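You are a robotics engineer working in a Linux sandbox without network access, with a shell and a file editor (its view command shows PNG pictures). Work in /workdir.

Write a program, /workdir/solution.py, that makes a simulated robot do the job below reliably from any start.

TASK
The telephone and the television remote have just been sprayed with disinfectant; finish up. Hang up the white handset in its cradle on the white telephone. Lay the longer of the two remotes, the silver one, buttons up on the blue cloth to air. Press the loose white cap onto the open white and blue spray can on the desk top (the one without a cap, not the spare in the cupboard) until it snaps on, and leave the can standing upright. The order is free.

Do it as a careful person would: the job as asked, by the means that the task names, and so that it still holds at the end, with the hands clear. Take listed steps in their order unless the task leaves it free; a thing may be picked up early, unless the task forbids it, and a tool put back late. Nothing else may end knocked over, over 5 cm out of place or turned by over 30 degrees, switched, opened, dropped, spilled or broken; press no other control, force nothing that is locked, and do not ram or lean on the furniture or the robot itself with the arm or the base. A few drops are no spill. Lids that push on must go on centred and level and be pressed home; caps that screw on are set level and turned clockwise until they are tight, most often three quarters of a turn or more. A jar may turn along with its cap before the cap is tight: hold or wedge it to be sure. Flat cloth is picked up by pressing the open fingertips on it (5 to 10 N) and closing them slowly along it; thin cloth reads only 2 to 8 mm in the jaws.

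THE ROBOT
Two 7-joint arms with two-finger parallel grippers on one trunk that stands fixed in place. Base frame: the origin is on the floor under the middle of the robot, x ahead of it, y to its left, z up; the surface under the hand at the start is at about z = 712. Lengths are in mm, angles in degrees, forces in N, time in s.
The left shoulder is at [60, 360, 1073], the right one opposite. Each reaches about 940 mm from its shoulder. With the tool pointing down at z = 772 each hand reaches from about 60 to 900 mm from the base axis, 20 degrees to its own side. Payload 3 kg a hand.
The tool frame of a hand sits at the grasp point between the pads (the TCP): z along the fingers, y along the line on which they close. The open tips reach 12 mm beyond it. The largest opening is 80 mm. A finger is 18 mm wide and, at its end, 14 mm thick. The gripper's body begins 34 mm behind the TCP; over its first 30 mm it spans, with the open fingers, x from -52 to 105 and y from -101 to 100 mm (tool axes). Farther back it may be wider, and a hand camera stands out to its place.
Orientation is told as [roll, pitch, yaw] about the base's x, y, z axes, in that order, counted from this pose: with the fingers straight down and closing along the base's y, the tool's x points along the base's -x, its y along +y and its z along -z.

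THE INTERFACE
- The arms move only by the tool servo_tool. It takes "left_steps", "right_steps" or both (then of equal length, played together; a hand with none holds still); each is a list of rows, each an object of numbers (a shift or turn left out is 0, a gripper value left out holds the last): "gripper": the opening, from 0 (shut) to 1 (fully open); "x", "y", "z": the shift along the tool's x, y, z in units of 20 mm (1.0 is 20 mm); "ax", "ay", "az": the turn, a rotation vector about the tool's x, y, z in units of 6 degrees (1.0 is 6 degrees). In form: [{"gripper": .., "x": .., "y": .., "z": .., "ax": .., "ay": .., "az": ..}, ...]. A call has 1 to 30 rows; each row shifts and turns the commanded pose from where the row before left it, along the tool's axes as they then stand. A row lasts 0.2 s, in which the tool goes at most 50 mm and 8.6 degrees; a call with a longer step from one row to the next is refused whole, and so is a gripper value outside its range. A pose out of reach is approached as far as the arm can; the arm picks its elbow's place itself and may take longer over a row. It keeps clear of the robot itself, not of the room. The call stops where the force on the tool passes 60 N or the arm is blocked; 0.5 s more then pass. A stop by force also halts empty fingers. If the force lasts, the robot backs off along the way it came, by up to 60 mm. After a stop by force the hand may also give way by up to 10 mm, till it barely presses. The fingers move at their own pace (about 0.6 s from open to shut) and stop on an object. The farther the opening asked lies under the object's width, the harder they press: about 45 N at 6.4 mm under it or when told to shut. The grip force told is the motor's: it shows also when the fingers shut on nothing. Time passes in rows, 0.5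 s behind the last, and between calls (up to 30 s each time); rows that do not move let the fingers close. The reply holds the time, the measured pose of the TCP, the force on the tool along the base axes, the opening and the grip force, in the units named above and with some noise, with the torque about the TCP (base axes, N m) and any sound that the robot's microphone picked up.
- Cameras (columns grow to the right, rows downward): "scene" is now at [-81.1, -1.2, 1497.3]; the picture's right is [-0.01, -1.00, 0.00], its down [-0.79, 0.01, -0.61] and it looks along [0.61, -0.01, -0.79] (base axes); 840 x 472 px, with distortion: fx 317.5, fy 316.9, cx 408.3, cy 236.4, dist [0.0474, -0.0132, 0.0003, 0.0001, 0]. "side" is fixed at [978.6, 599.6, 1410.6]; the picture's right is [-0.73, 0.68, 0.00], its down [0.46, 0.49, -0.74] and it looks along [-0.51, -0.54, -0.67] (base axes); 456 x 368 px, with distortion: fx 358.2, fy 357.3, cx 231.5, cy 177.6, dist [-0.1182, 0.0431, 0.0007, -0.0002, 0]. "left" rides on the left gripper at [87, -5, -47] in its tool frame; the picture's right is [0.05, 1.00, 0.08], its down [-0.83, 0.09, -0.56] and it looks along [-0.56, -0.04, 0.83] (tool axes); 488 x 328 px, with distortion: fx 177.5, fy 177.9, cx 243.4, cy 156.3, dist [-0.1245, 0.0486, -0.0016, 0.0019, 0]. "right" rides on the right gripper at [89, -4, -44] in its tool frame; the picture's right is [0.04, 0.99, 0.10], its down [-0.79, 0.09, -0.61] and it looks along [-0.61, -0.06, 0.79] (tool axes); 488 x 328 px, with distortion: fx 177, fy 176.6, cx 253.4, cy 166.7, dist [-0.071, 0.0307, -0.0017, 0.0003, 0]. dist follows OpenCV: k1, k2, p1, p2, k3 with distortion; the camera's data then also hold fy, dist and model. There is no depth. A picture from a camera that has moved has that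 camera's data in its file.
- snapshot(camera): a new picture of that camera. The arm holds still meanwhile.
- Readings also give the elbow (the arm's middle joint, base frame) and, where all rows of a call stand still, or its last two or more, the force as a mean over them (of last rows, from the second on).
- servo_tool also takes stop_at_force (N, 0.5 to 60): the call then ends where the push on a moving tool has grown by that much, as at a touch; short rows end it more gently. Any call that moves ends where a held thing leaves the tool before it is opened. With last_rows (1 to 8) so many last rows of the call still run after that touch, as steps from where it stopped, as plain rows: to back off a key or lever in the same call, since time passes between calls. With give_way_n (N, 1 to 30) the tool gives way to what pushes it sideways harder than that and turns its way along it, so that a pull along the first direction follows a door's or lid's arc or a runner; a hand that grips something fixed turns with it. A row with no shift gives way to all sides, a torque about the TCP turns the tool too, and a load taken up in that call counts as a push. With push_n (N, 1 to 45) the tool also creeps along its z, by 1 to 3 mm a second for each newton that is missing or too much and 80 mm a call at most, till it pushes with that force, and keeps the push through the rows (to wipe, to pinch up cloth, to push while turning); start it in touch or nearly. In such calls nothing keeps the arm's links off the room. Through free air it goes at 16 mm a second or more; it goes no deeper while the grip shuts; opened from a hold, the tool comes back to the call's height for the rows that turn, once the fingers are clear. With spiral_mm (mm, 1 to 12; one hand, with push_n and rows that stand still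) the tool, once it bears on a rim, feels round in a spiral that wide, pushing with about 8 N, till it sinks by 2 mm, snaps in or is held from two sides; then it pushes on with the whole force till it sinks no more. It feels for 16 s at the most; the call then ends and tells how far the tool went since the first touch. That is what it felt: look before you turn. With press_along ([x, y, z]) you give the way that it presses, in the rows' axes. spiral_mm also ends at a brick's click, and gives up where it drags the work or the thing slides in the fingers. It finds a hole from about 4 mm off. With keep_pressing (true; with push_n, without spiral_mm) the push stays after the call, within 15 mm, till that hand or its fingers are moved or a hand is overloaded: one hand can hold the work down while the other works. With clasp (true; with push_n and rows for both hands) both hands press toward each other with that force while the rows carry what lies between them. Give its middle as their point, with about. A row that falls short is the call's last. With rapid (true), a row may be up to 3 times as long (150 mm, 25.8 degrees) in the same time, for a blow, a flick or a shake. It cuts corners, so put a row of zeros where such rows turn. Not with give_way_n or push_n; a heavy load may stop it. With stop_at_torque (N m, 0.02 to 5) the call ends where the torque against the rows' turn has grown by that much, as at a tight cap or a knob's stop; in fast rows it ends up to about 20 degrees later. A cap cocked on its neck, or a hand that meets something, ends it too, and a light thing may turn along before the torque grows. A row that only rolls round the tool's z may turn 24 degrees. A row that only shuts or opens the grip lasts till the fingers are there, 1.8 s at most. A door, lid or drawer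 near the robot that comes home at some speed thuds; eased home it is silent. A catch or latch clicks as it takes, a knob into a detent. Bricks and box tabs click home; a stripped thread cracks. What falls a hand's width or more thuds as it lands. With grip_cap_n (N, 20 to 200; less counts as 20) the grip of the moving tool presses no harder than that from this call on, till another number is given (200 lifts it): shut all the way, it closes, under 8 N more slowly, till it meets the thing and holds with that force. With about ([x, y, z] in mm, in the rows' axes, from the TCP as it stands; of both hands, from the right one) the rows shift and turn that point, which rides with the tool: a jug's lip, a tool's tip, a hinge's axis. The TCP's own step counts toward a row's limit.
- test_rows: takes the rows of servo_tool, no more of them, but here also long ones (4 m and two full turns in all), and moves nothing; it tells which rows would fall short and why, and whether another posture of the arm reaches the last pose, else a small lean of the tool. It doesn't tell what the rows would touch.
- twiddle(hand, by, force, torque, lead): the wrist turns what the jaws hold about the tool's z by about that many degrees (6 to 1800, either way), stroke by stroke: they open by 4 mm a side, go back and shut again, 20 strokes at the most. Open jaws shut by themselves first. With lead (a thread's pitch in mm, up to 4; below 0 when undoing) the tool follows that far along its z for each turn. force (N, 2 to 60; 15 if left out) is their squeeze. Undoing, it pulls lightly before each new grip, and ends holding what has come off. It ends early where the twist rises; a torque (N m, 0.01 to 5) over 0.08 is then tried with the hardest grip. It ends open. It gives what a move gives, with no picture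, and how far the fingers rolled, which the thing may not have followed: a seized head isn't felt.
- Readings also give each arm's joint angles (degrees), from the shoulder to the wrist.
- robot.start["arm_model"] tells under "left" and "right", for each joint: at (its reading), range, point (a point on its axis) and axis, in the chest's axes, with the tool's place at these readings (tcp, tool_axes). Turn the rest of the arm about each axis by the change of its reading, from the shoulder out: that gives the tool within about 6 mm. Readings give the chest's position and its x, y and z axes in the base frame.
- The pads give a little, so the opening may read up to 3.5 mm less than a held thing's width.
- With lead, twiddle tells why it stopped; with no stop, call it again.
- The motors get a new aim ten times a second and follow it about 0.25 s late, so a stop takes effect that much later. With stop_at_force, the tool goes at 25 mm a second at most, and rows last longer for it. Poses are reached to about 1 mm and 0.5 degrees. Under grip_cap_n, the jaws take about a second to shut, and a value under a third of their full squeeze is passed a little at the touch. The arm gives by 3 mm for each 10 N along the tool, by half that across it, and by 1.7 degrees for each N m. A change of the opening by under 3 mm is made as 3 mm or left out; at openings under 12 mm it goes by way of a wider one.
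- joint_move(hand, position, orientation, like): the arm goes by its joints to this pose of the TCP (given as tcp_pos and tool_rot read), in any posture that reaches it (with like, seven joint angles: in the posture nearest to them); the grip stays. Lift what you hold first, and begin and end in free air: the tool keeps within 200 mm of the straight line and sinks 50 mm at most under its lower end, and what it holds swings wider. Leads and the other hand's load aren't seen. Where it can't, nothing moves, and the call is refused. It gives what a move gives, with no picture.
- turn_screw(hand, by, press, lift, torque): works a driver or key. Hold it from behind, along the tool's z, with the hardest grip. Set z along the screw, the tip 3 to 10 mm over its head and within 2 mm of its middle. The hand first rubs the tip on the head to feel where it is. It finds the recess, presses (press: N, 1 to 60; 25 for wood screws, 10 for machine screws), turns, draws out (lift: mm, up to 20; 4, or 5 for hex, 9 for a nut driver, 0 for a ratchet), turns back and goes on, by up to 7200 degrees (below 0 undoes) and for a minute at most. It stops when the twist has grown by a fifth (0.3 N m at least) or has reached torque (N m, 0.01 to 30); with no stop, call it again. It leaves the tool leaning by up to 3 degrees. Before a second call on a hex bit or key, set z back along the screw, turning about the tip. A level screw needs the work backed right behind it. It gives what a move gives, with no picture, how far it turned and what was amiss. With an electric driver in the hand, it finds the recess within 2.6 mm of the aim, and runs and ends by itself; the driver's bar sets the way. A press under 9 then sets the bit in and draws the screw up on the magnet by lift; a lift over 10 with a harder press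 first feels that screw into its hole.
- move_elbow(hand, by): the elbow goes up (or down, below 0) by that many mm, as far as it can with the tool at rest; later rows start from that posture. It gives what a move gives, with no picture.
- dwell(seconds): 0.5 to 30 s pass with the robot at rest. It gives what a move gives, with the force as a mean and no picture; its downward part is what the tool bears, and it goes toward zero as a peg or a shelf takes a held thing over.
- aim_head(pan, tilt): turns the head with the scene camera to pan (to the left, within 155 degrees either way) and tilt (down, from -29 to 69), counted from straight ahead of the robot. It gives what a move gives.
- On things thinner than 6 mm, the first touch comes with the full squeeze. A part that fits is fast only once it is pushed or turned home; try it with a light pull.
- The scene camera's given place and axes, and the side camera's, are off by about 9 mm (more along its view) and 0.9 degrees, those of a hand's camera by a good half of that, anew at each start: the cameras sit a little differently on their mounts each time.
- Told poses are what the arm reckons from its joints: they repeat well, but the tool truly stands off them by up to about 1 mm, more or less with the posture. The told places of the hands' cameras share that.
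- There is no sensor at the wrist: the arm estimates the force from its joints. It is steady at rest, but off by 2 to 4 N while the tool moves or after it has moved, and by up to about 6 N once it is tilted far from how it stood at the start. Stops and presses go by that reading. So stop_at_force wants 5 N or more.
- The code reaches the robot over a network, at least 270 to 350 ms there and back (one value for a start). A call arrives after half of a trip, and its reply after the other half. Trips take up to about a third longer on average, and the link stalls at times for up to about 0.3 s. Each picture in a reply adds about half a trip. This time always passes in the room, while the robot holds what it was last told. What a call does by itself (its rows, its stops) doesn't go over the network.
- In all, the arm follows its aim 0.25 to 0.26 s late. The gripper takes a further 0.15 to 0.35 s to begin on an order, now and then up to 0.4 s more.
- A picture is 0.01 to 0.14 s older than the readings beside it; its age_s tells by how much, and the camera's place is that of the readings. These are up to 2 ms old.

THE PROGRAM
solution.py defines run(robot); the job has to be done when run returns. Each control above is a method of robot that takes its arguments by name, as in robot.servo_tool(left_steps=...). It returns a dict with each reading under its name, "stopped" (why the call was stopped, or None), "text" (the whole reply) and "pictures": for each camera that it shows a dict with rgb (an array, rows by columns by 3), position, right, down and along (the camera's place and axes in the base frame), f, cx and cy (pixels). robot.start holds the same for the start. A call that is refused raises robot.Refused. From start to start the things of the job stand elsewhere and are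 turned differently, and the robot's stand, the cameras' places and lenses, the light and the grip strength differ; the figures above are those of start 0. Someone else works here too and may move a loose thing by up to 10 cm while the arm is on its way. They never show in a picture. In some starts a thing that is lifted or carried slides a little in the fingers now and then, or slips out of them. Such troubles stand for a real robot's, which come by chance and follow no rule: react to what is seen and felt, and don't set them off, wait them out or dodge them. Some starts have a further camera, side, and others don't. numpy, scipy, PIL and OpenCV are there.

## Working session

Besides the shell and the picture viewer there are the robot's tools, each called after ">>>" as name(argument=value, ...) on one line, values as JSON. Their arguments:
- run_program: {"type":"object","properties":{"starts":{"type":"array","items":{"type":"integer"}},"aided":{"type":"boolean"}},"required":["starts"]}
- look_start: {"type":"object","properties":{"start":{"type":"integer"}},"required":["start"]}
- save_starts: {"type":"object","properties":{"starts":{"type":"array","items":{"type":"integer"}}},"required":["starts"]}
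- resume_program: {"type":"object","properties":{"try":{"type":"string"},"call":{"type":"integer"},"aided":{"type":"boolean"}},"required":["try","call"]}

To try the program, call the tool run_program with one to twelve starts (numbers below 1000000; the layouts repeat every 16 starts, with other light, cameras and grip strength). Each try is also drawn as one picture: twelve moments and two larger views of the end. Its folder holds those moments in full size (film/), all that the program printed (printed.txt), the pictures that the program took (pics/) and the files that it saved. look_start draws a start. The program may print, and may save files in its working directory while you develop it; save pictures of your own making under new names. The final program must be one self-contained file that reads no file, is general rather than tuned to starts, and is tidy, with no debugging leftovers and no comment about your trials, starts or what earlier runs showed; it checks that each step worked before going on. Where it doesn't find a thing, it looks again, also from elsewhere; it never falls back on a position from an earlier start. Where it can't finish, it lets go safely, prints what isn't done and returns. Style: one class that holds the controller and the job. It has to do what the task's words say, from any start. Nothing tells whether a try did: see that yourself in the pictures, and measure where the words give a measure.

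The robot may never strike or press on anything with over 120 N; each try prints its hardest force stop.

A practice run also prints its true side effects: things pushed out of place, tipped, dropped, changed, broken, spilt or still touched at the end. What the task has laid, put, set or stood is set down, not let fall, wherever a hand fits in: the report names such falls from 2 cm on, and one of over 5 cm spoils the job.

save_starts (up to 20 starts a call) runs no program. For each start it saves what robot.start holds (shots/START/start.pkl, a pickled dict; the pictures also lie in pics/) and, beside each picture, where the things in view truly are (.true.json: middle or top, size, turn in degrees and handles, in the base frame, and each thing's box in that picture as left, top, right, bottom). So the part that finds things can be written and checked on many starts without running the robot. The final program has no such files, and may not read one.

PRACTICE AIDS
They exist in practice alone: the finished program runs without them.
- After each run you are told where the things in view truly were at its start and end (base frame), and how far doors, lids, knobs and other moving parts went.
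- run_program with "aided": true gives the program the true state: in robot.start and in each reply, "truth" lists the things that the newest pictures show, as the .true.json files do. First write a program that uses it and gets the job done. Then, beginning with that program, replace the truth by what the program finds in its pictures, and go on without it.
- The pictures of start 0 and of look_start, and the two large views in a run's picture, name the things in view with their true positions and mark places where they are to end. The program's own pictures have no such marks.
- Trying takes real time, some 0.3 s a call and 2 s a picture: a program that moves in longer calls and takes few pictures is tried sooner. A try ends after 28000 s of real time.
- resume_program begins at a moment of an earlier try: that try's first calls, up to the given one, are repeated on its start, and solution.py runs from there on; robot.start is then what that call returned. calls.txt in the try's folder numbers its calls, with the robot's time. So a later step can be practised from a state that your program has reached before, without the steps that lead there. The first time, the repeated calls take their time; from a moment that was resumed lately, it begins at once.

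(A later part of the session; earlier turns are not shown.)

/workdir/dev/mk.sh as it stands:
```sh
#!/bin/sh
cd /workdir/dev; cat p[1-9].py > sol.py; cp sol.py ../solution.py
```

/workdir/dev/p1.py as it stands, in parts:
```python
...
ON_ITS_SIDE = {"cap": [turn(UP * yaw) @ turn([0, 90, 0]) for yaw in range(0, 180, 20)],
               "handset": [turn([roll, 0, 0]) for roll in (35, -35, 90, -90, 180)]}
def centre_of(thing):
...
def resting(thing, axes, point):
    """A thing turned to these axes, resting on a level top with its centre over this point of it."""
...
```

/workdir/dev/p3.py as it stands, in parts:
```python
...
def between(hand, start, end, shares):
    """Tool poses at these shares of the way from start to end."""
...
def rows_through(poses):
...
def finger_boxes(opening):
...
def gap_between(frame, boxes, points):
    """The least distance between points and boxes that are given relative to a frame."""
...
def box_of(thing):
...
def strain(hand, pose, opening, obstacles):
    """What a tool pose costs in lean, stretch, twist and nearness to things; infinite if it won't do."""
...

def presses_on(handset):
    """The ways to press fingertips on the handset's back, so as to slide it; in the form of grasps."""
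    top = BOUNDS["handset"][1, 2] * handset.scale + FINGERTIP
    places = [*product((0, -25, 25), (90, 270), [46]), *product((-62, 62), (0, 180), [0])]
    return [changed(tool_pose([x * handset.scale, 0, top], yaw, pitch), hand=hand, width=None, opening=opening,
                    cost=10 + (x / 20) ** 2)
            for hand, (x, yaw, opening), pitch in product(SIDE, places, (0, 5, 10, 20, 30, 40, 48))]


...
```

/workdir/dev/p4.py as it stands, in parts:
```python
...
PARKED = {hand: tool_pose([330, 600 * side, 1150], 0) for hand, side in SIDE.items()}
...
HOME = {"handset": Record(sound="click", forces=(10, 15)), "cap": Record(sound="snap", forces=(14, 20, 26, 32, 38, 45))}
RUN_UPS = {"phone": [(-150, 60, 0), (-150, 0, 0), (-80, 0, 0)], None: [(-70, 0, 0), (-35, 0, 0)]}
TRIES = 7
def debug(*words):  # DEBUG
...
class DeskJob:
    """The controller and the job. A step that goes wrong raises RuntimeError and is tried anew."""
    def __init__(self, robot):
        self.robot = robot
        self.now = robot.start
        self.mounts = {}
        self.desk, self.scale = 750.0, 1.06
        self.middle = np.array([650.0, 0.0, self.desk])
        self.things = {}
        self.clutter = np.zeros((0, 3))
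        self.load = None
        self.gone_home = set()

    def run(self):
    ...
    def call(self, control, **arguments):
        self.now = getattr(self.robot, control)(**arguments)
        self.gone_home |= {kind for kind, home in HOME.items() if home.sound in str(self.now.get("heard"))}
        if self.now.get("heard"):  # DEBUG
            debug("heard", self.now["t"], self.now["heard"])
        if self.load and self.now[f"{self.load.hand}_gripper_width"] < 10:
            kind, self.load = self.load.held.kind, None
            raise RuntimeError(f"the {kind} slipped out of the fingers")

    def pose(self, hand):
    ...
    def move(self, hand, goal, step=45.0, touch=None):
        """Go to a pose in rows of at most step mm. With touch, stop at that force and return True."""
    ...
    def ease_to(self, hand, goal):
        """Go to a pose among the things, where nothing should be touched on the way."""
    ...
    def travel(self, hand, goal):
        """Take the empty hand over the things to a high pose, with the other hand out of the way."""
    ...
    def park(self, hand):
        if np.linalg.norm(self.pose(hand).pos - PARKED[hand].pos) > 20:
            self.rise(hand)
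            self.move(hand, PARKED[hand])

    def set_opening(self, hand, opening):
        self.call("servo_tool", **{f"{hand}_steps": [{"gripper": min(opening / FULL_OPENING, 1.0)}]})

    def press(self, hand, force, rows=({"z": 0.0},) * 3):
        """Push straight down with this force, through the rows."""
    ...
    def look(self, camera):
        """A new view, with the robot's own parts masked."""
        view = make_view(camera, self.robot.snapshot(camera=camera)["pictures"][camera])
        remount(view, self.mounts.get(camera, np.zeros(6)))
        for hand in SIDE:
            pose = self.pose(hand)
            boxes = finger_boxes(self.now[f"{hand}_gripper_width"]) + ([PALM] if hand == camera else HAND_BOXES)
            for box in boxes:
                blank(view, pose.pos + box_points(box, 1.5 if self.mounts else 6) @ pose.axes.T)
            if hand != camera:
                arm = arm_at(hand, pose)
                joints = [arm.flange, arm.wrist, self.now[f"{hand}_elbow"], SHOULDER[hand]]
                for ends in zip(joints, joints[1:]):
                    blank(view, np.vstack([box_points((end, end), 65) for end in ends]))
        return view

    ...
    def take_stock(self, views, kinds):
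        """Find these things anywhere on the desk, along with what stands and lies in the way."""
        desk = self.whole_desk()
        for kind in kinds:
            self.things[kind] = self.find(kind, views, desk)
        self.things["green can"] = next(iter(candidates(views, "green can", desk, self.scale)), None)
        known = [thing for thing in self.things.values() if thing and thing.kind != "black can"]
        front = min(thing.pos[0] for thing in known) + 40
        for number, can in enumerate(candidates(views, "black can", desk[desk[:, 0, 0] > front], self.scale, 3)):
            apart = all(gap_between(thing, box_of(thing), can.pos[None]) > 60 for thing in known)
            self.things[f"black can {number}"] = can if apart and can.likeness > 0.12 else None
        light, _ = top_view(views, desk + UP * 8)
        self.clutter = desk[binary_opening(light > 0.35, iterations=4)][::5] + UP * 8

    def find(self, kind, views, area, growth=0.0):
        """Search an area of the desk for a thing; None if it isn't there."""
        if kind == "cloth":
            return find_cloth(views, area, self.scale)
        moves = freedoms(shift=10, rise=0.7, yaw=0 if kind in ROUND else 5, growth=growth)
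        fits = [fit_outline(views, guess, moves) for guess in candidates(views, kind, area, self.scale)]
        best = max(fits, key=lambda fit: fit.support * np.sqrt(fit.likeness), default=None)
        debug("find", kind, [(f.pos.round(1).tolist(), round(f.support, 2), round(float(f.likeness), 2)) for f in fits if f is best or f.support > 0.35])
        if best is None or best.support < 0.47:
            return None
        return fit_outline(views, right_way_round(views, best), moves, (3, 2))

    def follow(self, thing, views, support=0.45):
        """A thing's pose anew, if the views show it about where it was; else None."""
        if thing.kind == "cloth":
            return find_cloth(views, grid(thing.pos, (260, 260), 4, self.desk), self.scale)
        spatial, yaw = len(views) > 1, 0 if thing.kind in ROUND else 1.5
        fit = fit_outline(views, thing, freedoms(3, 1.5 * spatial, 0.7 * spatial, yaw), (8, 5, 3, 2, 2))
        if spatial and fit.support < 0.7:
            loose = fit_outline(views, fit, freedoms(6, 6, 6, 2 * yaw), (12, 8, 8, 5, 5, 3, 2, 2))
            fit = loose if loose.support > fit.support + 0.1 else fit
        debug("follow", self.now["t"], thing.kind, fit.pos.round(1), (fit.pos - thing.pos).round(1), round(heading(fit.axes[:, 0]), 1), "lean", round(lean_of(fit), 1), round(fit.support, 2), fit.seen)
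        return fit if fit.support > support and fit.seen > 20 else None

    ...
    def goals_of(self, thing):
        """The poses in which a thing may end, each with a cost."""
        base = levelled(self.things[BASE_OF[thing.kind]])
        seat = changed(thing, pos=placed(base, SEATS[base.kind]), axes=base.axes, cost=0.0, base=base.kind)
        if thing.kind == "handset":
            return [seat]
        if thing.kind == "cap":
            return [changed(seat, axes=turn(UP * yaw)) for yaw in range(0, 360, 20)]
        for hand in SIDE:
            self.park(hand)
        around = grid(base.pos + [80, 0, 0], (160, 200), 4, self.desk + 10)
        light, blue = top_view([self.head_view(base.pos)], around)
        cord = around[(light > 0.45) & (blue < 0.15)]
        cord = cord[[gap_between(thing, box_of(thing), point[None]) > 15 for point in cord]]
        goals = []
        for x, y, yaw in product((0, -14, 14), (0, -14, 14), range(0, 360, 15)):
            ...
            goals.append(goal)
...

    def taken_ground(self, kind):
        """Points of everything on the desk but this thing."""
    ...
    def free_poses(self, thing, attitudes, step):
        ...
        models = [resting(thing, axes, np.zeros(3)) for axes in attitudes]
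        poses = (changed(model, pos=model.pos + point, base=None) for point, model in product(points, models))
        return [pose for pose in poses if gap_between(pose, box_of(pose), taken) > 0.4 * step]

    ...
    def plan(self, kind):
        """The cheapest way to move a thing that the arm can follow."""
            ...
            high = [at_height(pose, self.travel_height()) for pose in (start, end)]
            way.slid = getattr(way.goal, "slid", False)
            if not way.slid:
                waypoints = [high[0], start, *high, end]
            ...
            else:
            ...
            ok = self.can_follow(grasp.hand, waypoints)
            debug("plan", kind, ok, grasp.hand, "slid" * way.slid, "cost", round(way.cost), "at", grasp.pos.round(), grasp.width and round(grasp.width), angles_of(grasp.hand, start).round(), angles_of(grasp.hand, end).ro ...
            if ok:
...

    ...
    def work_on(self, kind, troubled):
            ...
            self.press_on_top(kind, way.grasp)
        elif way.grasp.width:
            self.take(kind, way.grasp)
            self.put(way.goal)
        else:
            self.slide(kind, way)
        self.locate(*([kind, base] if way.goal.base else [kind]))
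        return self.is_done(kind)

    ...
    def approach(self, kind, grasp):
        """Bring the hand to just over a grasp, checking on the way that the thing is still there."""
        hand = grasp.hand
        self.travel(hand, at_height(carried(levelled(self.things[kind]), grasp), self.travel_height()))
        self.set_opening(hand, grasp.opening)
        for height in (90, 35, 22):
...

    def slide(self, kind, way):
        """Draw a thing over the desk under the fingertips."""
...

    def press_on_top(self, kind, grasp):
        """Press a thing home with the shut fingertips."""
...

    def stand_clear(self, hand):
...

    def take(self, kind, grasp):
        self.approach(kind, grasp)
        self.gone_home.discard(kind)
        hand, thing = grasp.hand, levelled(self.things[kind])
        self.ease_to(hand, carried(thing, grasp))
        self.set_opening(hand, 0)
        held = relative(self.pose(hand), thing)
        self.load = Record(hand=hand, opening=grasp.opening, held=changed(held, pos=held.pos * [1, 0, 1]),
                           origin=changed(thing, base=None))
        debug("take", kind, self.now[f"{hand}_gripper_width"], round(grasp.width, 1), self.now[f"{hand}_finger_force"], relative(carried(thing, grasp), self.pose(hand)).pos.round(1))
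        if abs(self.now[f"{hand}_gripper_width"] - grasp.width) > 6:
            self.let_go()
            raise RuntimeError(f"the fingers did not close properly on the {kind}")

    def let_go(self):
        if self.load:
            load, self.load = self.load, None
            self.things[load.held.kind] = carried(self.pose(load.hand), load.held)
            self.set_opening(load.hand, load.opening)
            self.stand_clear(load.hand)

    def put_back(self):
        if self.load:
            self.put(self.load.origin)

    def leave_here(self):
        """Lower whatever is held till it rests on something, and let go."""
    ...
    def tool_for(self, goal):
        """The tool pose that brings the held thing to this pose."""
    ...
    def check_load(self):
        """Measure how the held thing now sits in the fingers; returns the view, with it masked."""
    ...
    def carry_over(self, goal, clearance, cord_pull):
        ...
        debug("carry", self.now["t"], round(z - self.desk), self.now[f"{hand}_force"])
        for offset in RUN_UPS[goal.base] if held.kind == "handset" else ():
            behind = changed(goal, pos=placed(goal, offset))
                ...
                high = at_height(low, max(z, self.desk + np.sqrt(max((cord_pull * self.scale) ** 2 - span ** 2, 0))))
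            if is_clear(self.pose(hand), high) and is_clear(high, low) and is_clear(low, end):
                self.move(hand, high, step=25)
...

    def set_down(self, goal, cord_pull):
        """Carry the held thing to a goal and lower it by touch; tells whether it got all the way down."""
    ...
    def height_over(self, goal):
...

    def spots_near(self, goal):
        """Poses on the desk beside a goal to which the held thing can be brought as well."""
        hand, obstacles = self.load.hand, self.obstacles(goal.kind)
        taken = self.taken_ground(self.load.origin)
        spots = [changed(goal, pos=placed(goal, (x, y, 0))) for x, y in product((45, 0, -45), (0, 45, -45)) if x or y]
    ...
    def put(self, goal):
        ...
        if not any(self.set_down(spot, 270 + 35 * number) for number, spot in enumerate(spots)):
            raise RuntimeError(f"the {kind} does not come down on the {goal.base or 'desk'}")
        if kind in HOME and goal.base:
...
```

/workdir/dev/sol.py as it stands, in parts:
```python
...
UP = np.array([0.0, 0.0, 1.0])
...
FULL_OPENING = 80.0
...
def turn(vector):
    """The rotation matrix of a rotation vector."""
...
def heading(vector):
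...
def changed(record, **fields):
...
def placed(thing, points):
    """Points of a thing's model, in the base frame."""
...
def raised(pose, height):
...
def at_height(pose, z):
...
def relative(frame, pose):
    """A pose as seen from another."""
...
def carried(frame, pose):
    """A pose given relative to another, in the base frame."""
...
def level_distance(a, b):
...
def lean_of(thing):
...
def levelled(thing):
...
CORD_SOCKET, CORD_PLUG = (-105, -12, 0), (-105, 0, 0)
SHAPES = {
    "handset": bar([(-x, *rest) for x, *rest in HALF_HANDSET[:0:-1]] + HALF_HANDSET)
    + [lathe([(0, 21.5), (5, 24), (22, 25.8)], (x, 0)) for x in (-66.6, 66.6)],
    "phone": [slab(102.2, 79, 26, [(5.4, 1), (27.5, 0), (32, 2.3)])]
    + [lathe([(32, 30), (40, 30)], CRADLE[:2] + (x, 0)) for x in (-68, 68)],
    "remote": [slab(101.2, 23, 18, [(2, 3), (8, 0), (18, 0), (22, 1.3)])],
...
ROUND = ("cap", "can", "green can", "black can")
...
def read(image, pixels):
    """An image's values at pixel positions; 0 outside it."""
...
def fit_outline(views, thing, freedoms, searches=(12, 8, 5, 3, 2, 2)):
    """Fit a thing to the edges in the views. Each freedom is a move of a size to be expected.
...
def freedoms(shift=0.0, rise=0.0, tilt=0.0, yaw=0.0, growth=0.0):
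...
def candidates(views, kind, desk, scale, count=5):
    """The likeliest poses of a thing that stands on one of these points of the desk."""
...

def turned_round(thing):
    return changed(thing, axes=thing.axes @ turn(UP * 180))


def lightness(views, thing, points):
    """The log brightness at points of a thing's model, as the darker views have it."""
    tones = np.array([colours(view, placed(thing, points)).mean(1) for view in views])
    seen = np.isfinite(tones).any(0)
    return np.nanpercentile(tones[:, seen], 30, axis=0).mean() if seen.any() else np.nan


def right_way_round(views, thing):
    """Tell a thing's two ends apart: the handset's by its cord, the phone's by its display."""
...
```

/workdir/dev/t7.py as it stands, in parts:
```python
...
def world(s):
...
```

```bash
cd /workdir && python - <<'E'
p='dev/p3.py'; s=open(p).read()
s=s.replace('''def presses_on(''','''def held_by(grasp, thing):
    """A thing's pose relative to the tool that holds it by this grasp."""
    return relative(grasp, relative(thing, thing))


def presses_on(''')
open(p,'w').write(s)

p='dev/p2.py'; s=open(p).read()
s=s.replace('''def turned_round(thing):
    return changed(thing, axes=thing.axes @ turn(UP * 180))
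''','''def turned_round(thing):
    """A thing turned end for end."""
    turned = changed(thing, axes=thing.axes @ turn([0, 180, 0] if thing.kind == "cap" else UP * 180))
    return changed(turned, pos=turned.pos + centre_of(thing) - centre_of(turned))


def tumbled(thing):
    """The poses in which a thing that fell over might lie in its place."""
    return [resting(thing, thing.axes @ axes, thing.pos) for axes in ON_ITS_SIDE.get(thing.kind, ())]
''')
open(p,'w').write(s)

p='dev/p4.py'; s=open(p).read()
s=s.replace('''        self.clutter = desk[binary_opening(light > 0.35, iterations=4)][::5] + UP * 8
''','''        patches = desk[binary_opening(light > 0.35, iterations=4)][::5] + UP * 8
        self.clutter = patches[[all(gap_between(thing, box_of(thing), point[None]) > 30 for thing in known)
                                for point in patches]]
''')
old=s[s.index('        moves = freedoms(shift=10'):s.index('    def follow(')]
s=s.replace(old,'''        moves = freedoms(shift=10, rise=0.7, yaw=5, growth=growth)
        fits = []
        for guess in candidates(views, kind, area, self.scale):
            fit = fit_outline(views, guess, moves)
            if kind in self.handled and fit.support < 0.9:
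                others = [fit_outline(views, pose, freedoms(10, 2, 5, 8)) for pose in tumbled(guess)]
                fit = max([fit, *others], key=lambda other: other.support + 0.08 * (other is fit))
            fits.append(fit)
        best = max(fits, key=lambda fit: fit.support * np.sqrt(fit.likeness), default=None)
        debug("find", kind, [(f.pos.round(1).tolist(), round(lean_of(f)), round(f.support, 2), round(float(f.likeness), 2)) for f in fits if f is best or f.support > 0.35])
        if best is None or best.support < 0.47:
            return None
        return fit_outline(views, right_way_round(views, best), moves, (3, 2))

''')
s=s.replace('''        spatial, yaw = len(views) > 1, 0 if thing.kind in ROUND else 1.5
        fit = fit_outline(views, thing, freedoms(3, 1.5 * spatial, 0.7 * spatial, yaw), (8, 5, 3, 2, 2))''','''        spatial = len(views) > 1
        fit = fit_outline(views, thing, freedoms(3, 1.5 * spatial, 0.7 * spatial, 1.5), (8, 5, 3, 2, 2))''').replace("freedoms(6, 6, 6, 2 * yaw)","freedoms(6, 6, 6, 3)")
s=s.replace('''        self.gone_home = set()
''','''        self.handled, self.gone_home = set(), set()
''')
s=s.replace('''        if self.load and self.now[f"{self.load.hand}_gripper_width"] < 10:
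            kind, self.load = self.load.held.kind, None
            raise RuntimeError(f"the {kind} slipped out of the fingers")
''','''        if self.load and ("left the tool" in str(self.now["stopped"]) or self.opening(self.load.hand) < 10):
            kind = self.give_up_load().held.kind
            self.things[kind] = at_height(self.things[kind], self.desk)
            raise RuntimeError(f"the {kind} slipped out of the fingers")

    def opening(self, hand):
        return self.now[f"{hand}_gripper_width"]
''')
s=s.replace('finger_boxes(self.now[f"{hand}_gripper_width"])','finger_boxes(self.opening(hand))')
s=s.replace('''            self.move(hand, PARKED[hand])
''','''            self.move(hand, PARKED[hand])
            self.set_opening(hand, FULL_OPENING)
''')
s=s.replace('''        self.call("servo_tool", **{f"{hand}_steps": [{"gripper": min(opening / FULL_OPENING, 1.0)}]})''','''        if abs(opening - self.opening(hand)) > 1:
            self.call("servo_tool", **{f"{hand}_steps": [{"gripper": opening / FULL_OPENING}]})''')
s=s.replace('''        elif way.grasp.width:
            self.take(kind, way.grasp)
            self.put(way.goal)
        else:
            self.slide(kind, way)
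''','''        elif way.slid:
            self.slide(kind, way)
        else:
            self.take(kind, way.grasp)
            self.put(way.goal)
''')
s=s.replace('''        hand = grasp.hand
        self.travel(hand, at_height(carried(levelled''','''        hand = grasp.hand
        self.handled.add(kind)
        self.travel(hand, at_height(carried(levelled''')
old=s[s.index('    def slide('):s.index('    def press_on_top(')]
s=s.replace(old,'''    def drag(self, hand, pose, force):
        """Go level to a pose while pressing down."""
        start = self.pose(hand)
        poses = between(hand, start, at_height(pose, start.pos[2]), np.linspace(0, 1, 31))
        self.press(hand, force, rows_through(poses))

    def slide(self, kind, way):
        """Draw a thing over the desk, in the grip or under the fingertips, so that its cord can't get under it."""
        hand = way.grasp.hand
        if way.grasp.width:
            self.take(kind, way.grasp)
            self.drag(hand, self.tool_for(way.goal), 6)
            debug("dragged", (carried(self.pose(hand), self.load.held).pos - way.goal.pos).round(1), self.now[f"{hand}_force"])
            self.let_go()
            return
        self.approach(kind, way.grasp)
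        if not self.move(hand, raised(carried(levelled(self.things[kind]), way.grasp), -6), step=3, touch=5):
            raise RuntimeError(f"the fingertips missed the {kind}")
        self.drag(hand, carried(way.goal, way.grasp), 9)
        self.things[kind] = way.goal
        self.stand_clear(hand)

''')
old=s[s.index('    def take(self'):s.index('    def put_back(')]
s=s.replace(old,'''    def take(self, kind, grasp):
        self.approach(kind, grasp)
        self.gone_home.discard(kind)
        hand, thing = grasp.hand, levelled(self.things[kind])
        self.ease_to(hand, carried(thing, grasp))
        self.set_opening(hand, 0)
        self.load = Record(hand=hand, opening=grasp.opening, held=held_by(grasp, thing),
                           origin=changed(thing, base=None))
        debug("take", kind, self.opening(hand), round(grasp.width, 1), self.now[f"{hand}_finger_force"], relative(carried(thing, grasp), self.pose(hand)).pos.round(1))
        if abs(self.opening(hand) - grasp.width) > 6:
            self.let_go()
            raise RuntimeError(f"the fingers did not close properly on the {kind}")

    def give_up_load(self):
        """Note where the held thing is as it leaves the hand."""
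        load, self.load = self.load, None
        self.things[load.held.kind] = carried(self.pose(load.hand), load.held)
        return load

    def let_go(self):
        if self.load:
            load = self.give_up_load()
            self.set_opening(load.hand, load.opening)
            self.stand_clear(load.hand)

''')
s=s.replace('way.slid = getattr(way.goal, "slid", False)\n            if not way.slid:','if not way.goal.slid:').replace('"slid" * way.slid','"slid" * way.goal.slid').replace('elif way.slid:','elif way.goal.slid:')
s=s.replace('cost=0.0, base=base.kind)','cost=0.0, base=base.kind, slid=False)').replace('pos=model.pos + point, base=None)','pos=model.pos + point, base=None, slid=False)')
s=s.replace('self.taken_ground(self.load.origin)','self.taken_ground(goal.kind)')
s=s.replace('''RUN_UPS = {"phone": [(-150, 60, 0), (-150, 0, 0), (-80, 0, 0)], None: [(-70, 0, 0), (-35, 0, 0)]}''','''RUN_UPS = [(-150, 60, 0), (-150, 0, 0), (-80, 0, 0)]''')
old=s[s.index('        for offset in RUN_UPS['):s.index('            if is_clear(self.pose(hand), high)')]
s=s.replace(old,'''        for offset in RUN_UPS if goal.base == "phone" else ():
            behind = changed(goal, pos=placed(goal, offset))
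            low = self.tool_for(raised(behind, clearance))
            span = level_distance(placed(behind, CORD_PLUG), placed(self.things["phone"], CORD_SOCKET))
            high = at_height(low, max(z, self.desk + np.sqrt(max((cord_pull * self.scale) ** 2 - span ** 2, 0))))
''')
s=s.replace('def set_down(self, goal, cord_pull):','def set_down(self, goal, cord_pull=0.0):')
old=s[s.index('    def spots_near('):s.index('            raise RuntimeError(f"the {kind} does not come down')]
s=s.replace(old,'''    def slip_off(self, goal):
        """Draw the held thing off whatever it has come down on, to the bare desk beside its goal."""
        hand, obstacles, taken = self.load.hand, self.obstacles(goal.kind), self.taken_ground(goal.kind)
        for x, y in ((40, 0), (80, 0), (40, 50), (40, -50), (-40, 0)):
            spot = changed(goal, pos=goal.pos + turn(UP * heading(goal.axes[:, 0])) @ [x, y, 0])
            if (self.height_over(goal) < 20 and gap_between(spot, box_of(spot), taken) > 8
                    and strain(hand, self.tool_for(spot), self.load.opening, obstacles) < np.inf):
                self.drag(hand, self.tool_for(spot), 6)
                self.check_load()
                debug("slip off", x, y, round(self.height_over(goal), 1))
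                if self.height_over(goal) < 4:
                    return True
        return False

    def put(self, goal):
        """Set the held thing down at a goal, press it home and let go. On the desk, a spot nearby will do."""
        hand, kind = self.load.hand, self.load.held.kind
        if goal.base:
            is_down = any(self.set_down(goal, cord_pull) for cord_pull in (270, 305, 340))
        else:
            is_down = self.set_down(goal) or self.slip_off(goal)
        if not is_down:
''')
open(p,'w').write(s)
E
sh dev/mk.sh; cat > dev/t8.py <<'E'
import sol,time,sys
from sol import *
from t7 import world
sol.debug=lambda *a:print(*a[3:]) if a[0]=='plan' else 0
def job(s):
    W=world(s);j=DeskJob(Record(start={'t':0}));j.things={k:W.get(k) for k in SHAPES};j.desk=W['handset'].pos[2];j.scale=W['handset'].scale
    j.park=lambda h:0;j.can_follow=lambda h,w:True;return j
def chain(j,kind):
    t=time.time()
    for k in range(5):
        try: w=j.plan(kind)
        except RuntimeError as e: print(e);break
        j.things[kind]=w.goal
        if w.goal.base: break
    if time.time()-t>8: print('  ',round(time.time()-t,1),'s')
if __name__=='__main__':
  for s in map(int,sys.argv[1:]):
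    j=job(s);print('==',s,j.things['handset'].pos.round(),round(heading(j.things['handset'].axes[:,0])));chain(j,'handset')
E
cd dev && python t8.py 2 3 4 7 8 9 11 12 13 14 15
```

```text
== 2 [930. 153. 775.] 75
left slid cost 73 at [ 0.  0. 59.] None [-195.   48.   -0.] [-175.   48.    0.] to [810. 273. 775.] 95 0 None 702 568
left  cost 6 at [ 0.  0. 34.] 42 [-85.   0.   0.] [-179.    0.    0.] to [692. 112. 810.] 1 0 phone 670 591
== 3 [ 768. -162.  713.] -14
right slid cost 36 at [ 0.  0. 31.] 38 [-14.   0.   0.] [-14.   0.   0.] to [618.  48. 713.] -14 0 None 659 616
left  cost 3 at [ 0.  0. 31.] 38 [-14.   0.   0.] [1. 0. 0.] to [668. 325. 745.] 1 0 phone 565 529
   8.6 s
== 4 [ 878. -159.  792.] -61
right slid cost 64 at [-28.   0.  60.] None [209.  20.   0.] [209.  20.   0.] to [698. -39. 792.] -61 0 None 686 563
left  cost 5 at [ 0.  0. 34.] 42 [-61.   0.   0.] [5. 0. 0.] to [798. 206. 827.] 5 0 phone 666 666
== 7 [744. -83. 782.] 55
right slid cost 30 at [ 0.  0. 34.] 42 [55.  0.  0.] [15.  0.  0.] to [684. -53. 782.] 15 0 None 652 609
left  cost 1 at [ 0.  0. 34.] 42 [15.  0.  0.] [2. 0. 0.] to [768. 200. 817.] 2 0 phone 662 638
== 8 [ 840. -148.  802.] -104
right slid cost 158 at [28.  0. 61.] None [166.   0.   0.] [206.   0.   0.] to [780. -58. 802.] -64 0 None 706 694
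right slid cost 84 at [-28.   0.  61.] None [206.   5.   0.] [186.   5.   0.] to [720.  62. 802.] -84 0 None 674 692
left  cost 39 at [-43.   0.  35.] 47 [-84.   0.   0.] [-1.  0.  0.] to [898. 290. 838.] -1 0 phone 616 710
   8.7 s
== 9 [809. -54. 770.] -136
right slid cost 57 at [27.  0. 59.] None [134.  10.   0.] [174.  10.   0.] to [749. -24. 770.] -96 0 None 685 637
left  cost 28 at [-41.   0.  34.] 45 [-96.   0.   0.] [-3.  0.  0.] to [868. 236. 805.] -3 0 phone 688 689
== 11 [755. -56. 718.] -164
left  cost 47 at [15.  0. 32.] 39 [-164.   10.    0.] [-6. 10.  0.] to [759. 191. 751.] -6 0 phone 700 687
== 12 [842.  88. 776.] -142
left  cost 118 at [42.  0. 34.] 46 [-142.   10.    0.] [-82.  10.   0.] to [692. 418. 776.] -82 0 None 704 558
left slid cost 47 at [ 0.  0. 34.] 42 [-82.   0.   0.] [-82.   0.   0.] to [692. 418. 776.] -82 0 None 549 549
left slid cost 47 at [ 0.  0. 34.] 42 [-82.   0.   0.] [-82.   0.   0.] to [692. 418. 776.] -82 0 None 549 549
left slid cost 47 at [ 0.  0. 34.] 42 [-82.   0.   0.] [-82.   0.   0.] to [692. 418. 776.] -82 0 None 549 549
left slid cost 47 at [ 0.  0. 34.] 42 [-82.   0.   0.] [-82.   0.   0.] to [692. 418. 776.] -82 0 None 549 549
   20.0 s
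== 13 [814. -15. 796.] 10
left  cost 28 at [-17.   0.  34.] 42 [-170.   25.    0.] [-177.   25.    0.] to [789. 170. 831.] 3 0 phone 683 577
== 14 [774.  60. 796.] 90
left slid cost 60 at [31.  0. 35.] 44 [90. 25.  0.] [110.  25.  -0.] to [684. 450. 796.] 110 0 None 652 532
left  cost 14 at [-17.   0.  35.] 42 [-70.  18.   0.] [-179.   18.    0.] to [906. 370. 832.] 1 0 phone 565 683
== 15 [590. -98. 689.] 90
left  cost 28 at [-28.   0.  31.] 39 [-90.  18.   0.] [-182.   18.    0.] to [687. 234. 721.] -2 0 phone 692 490
```

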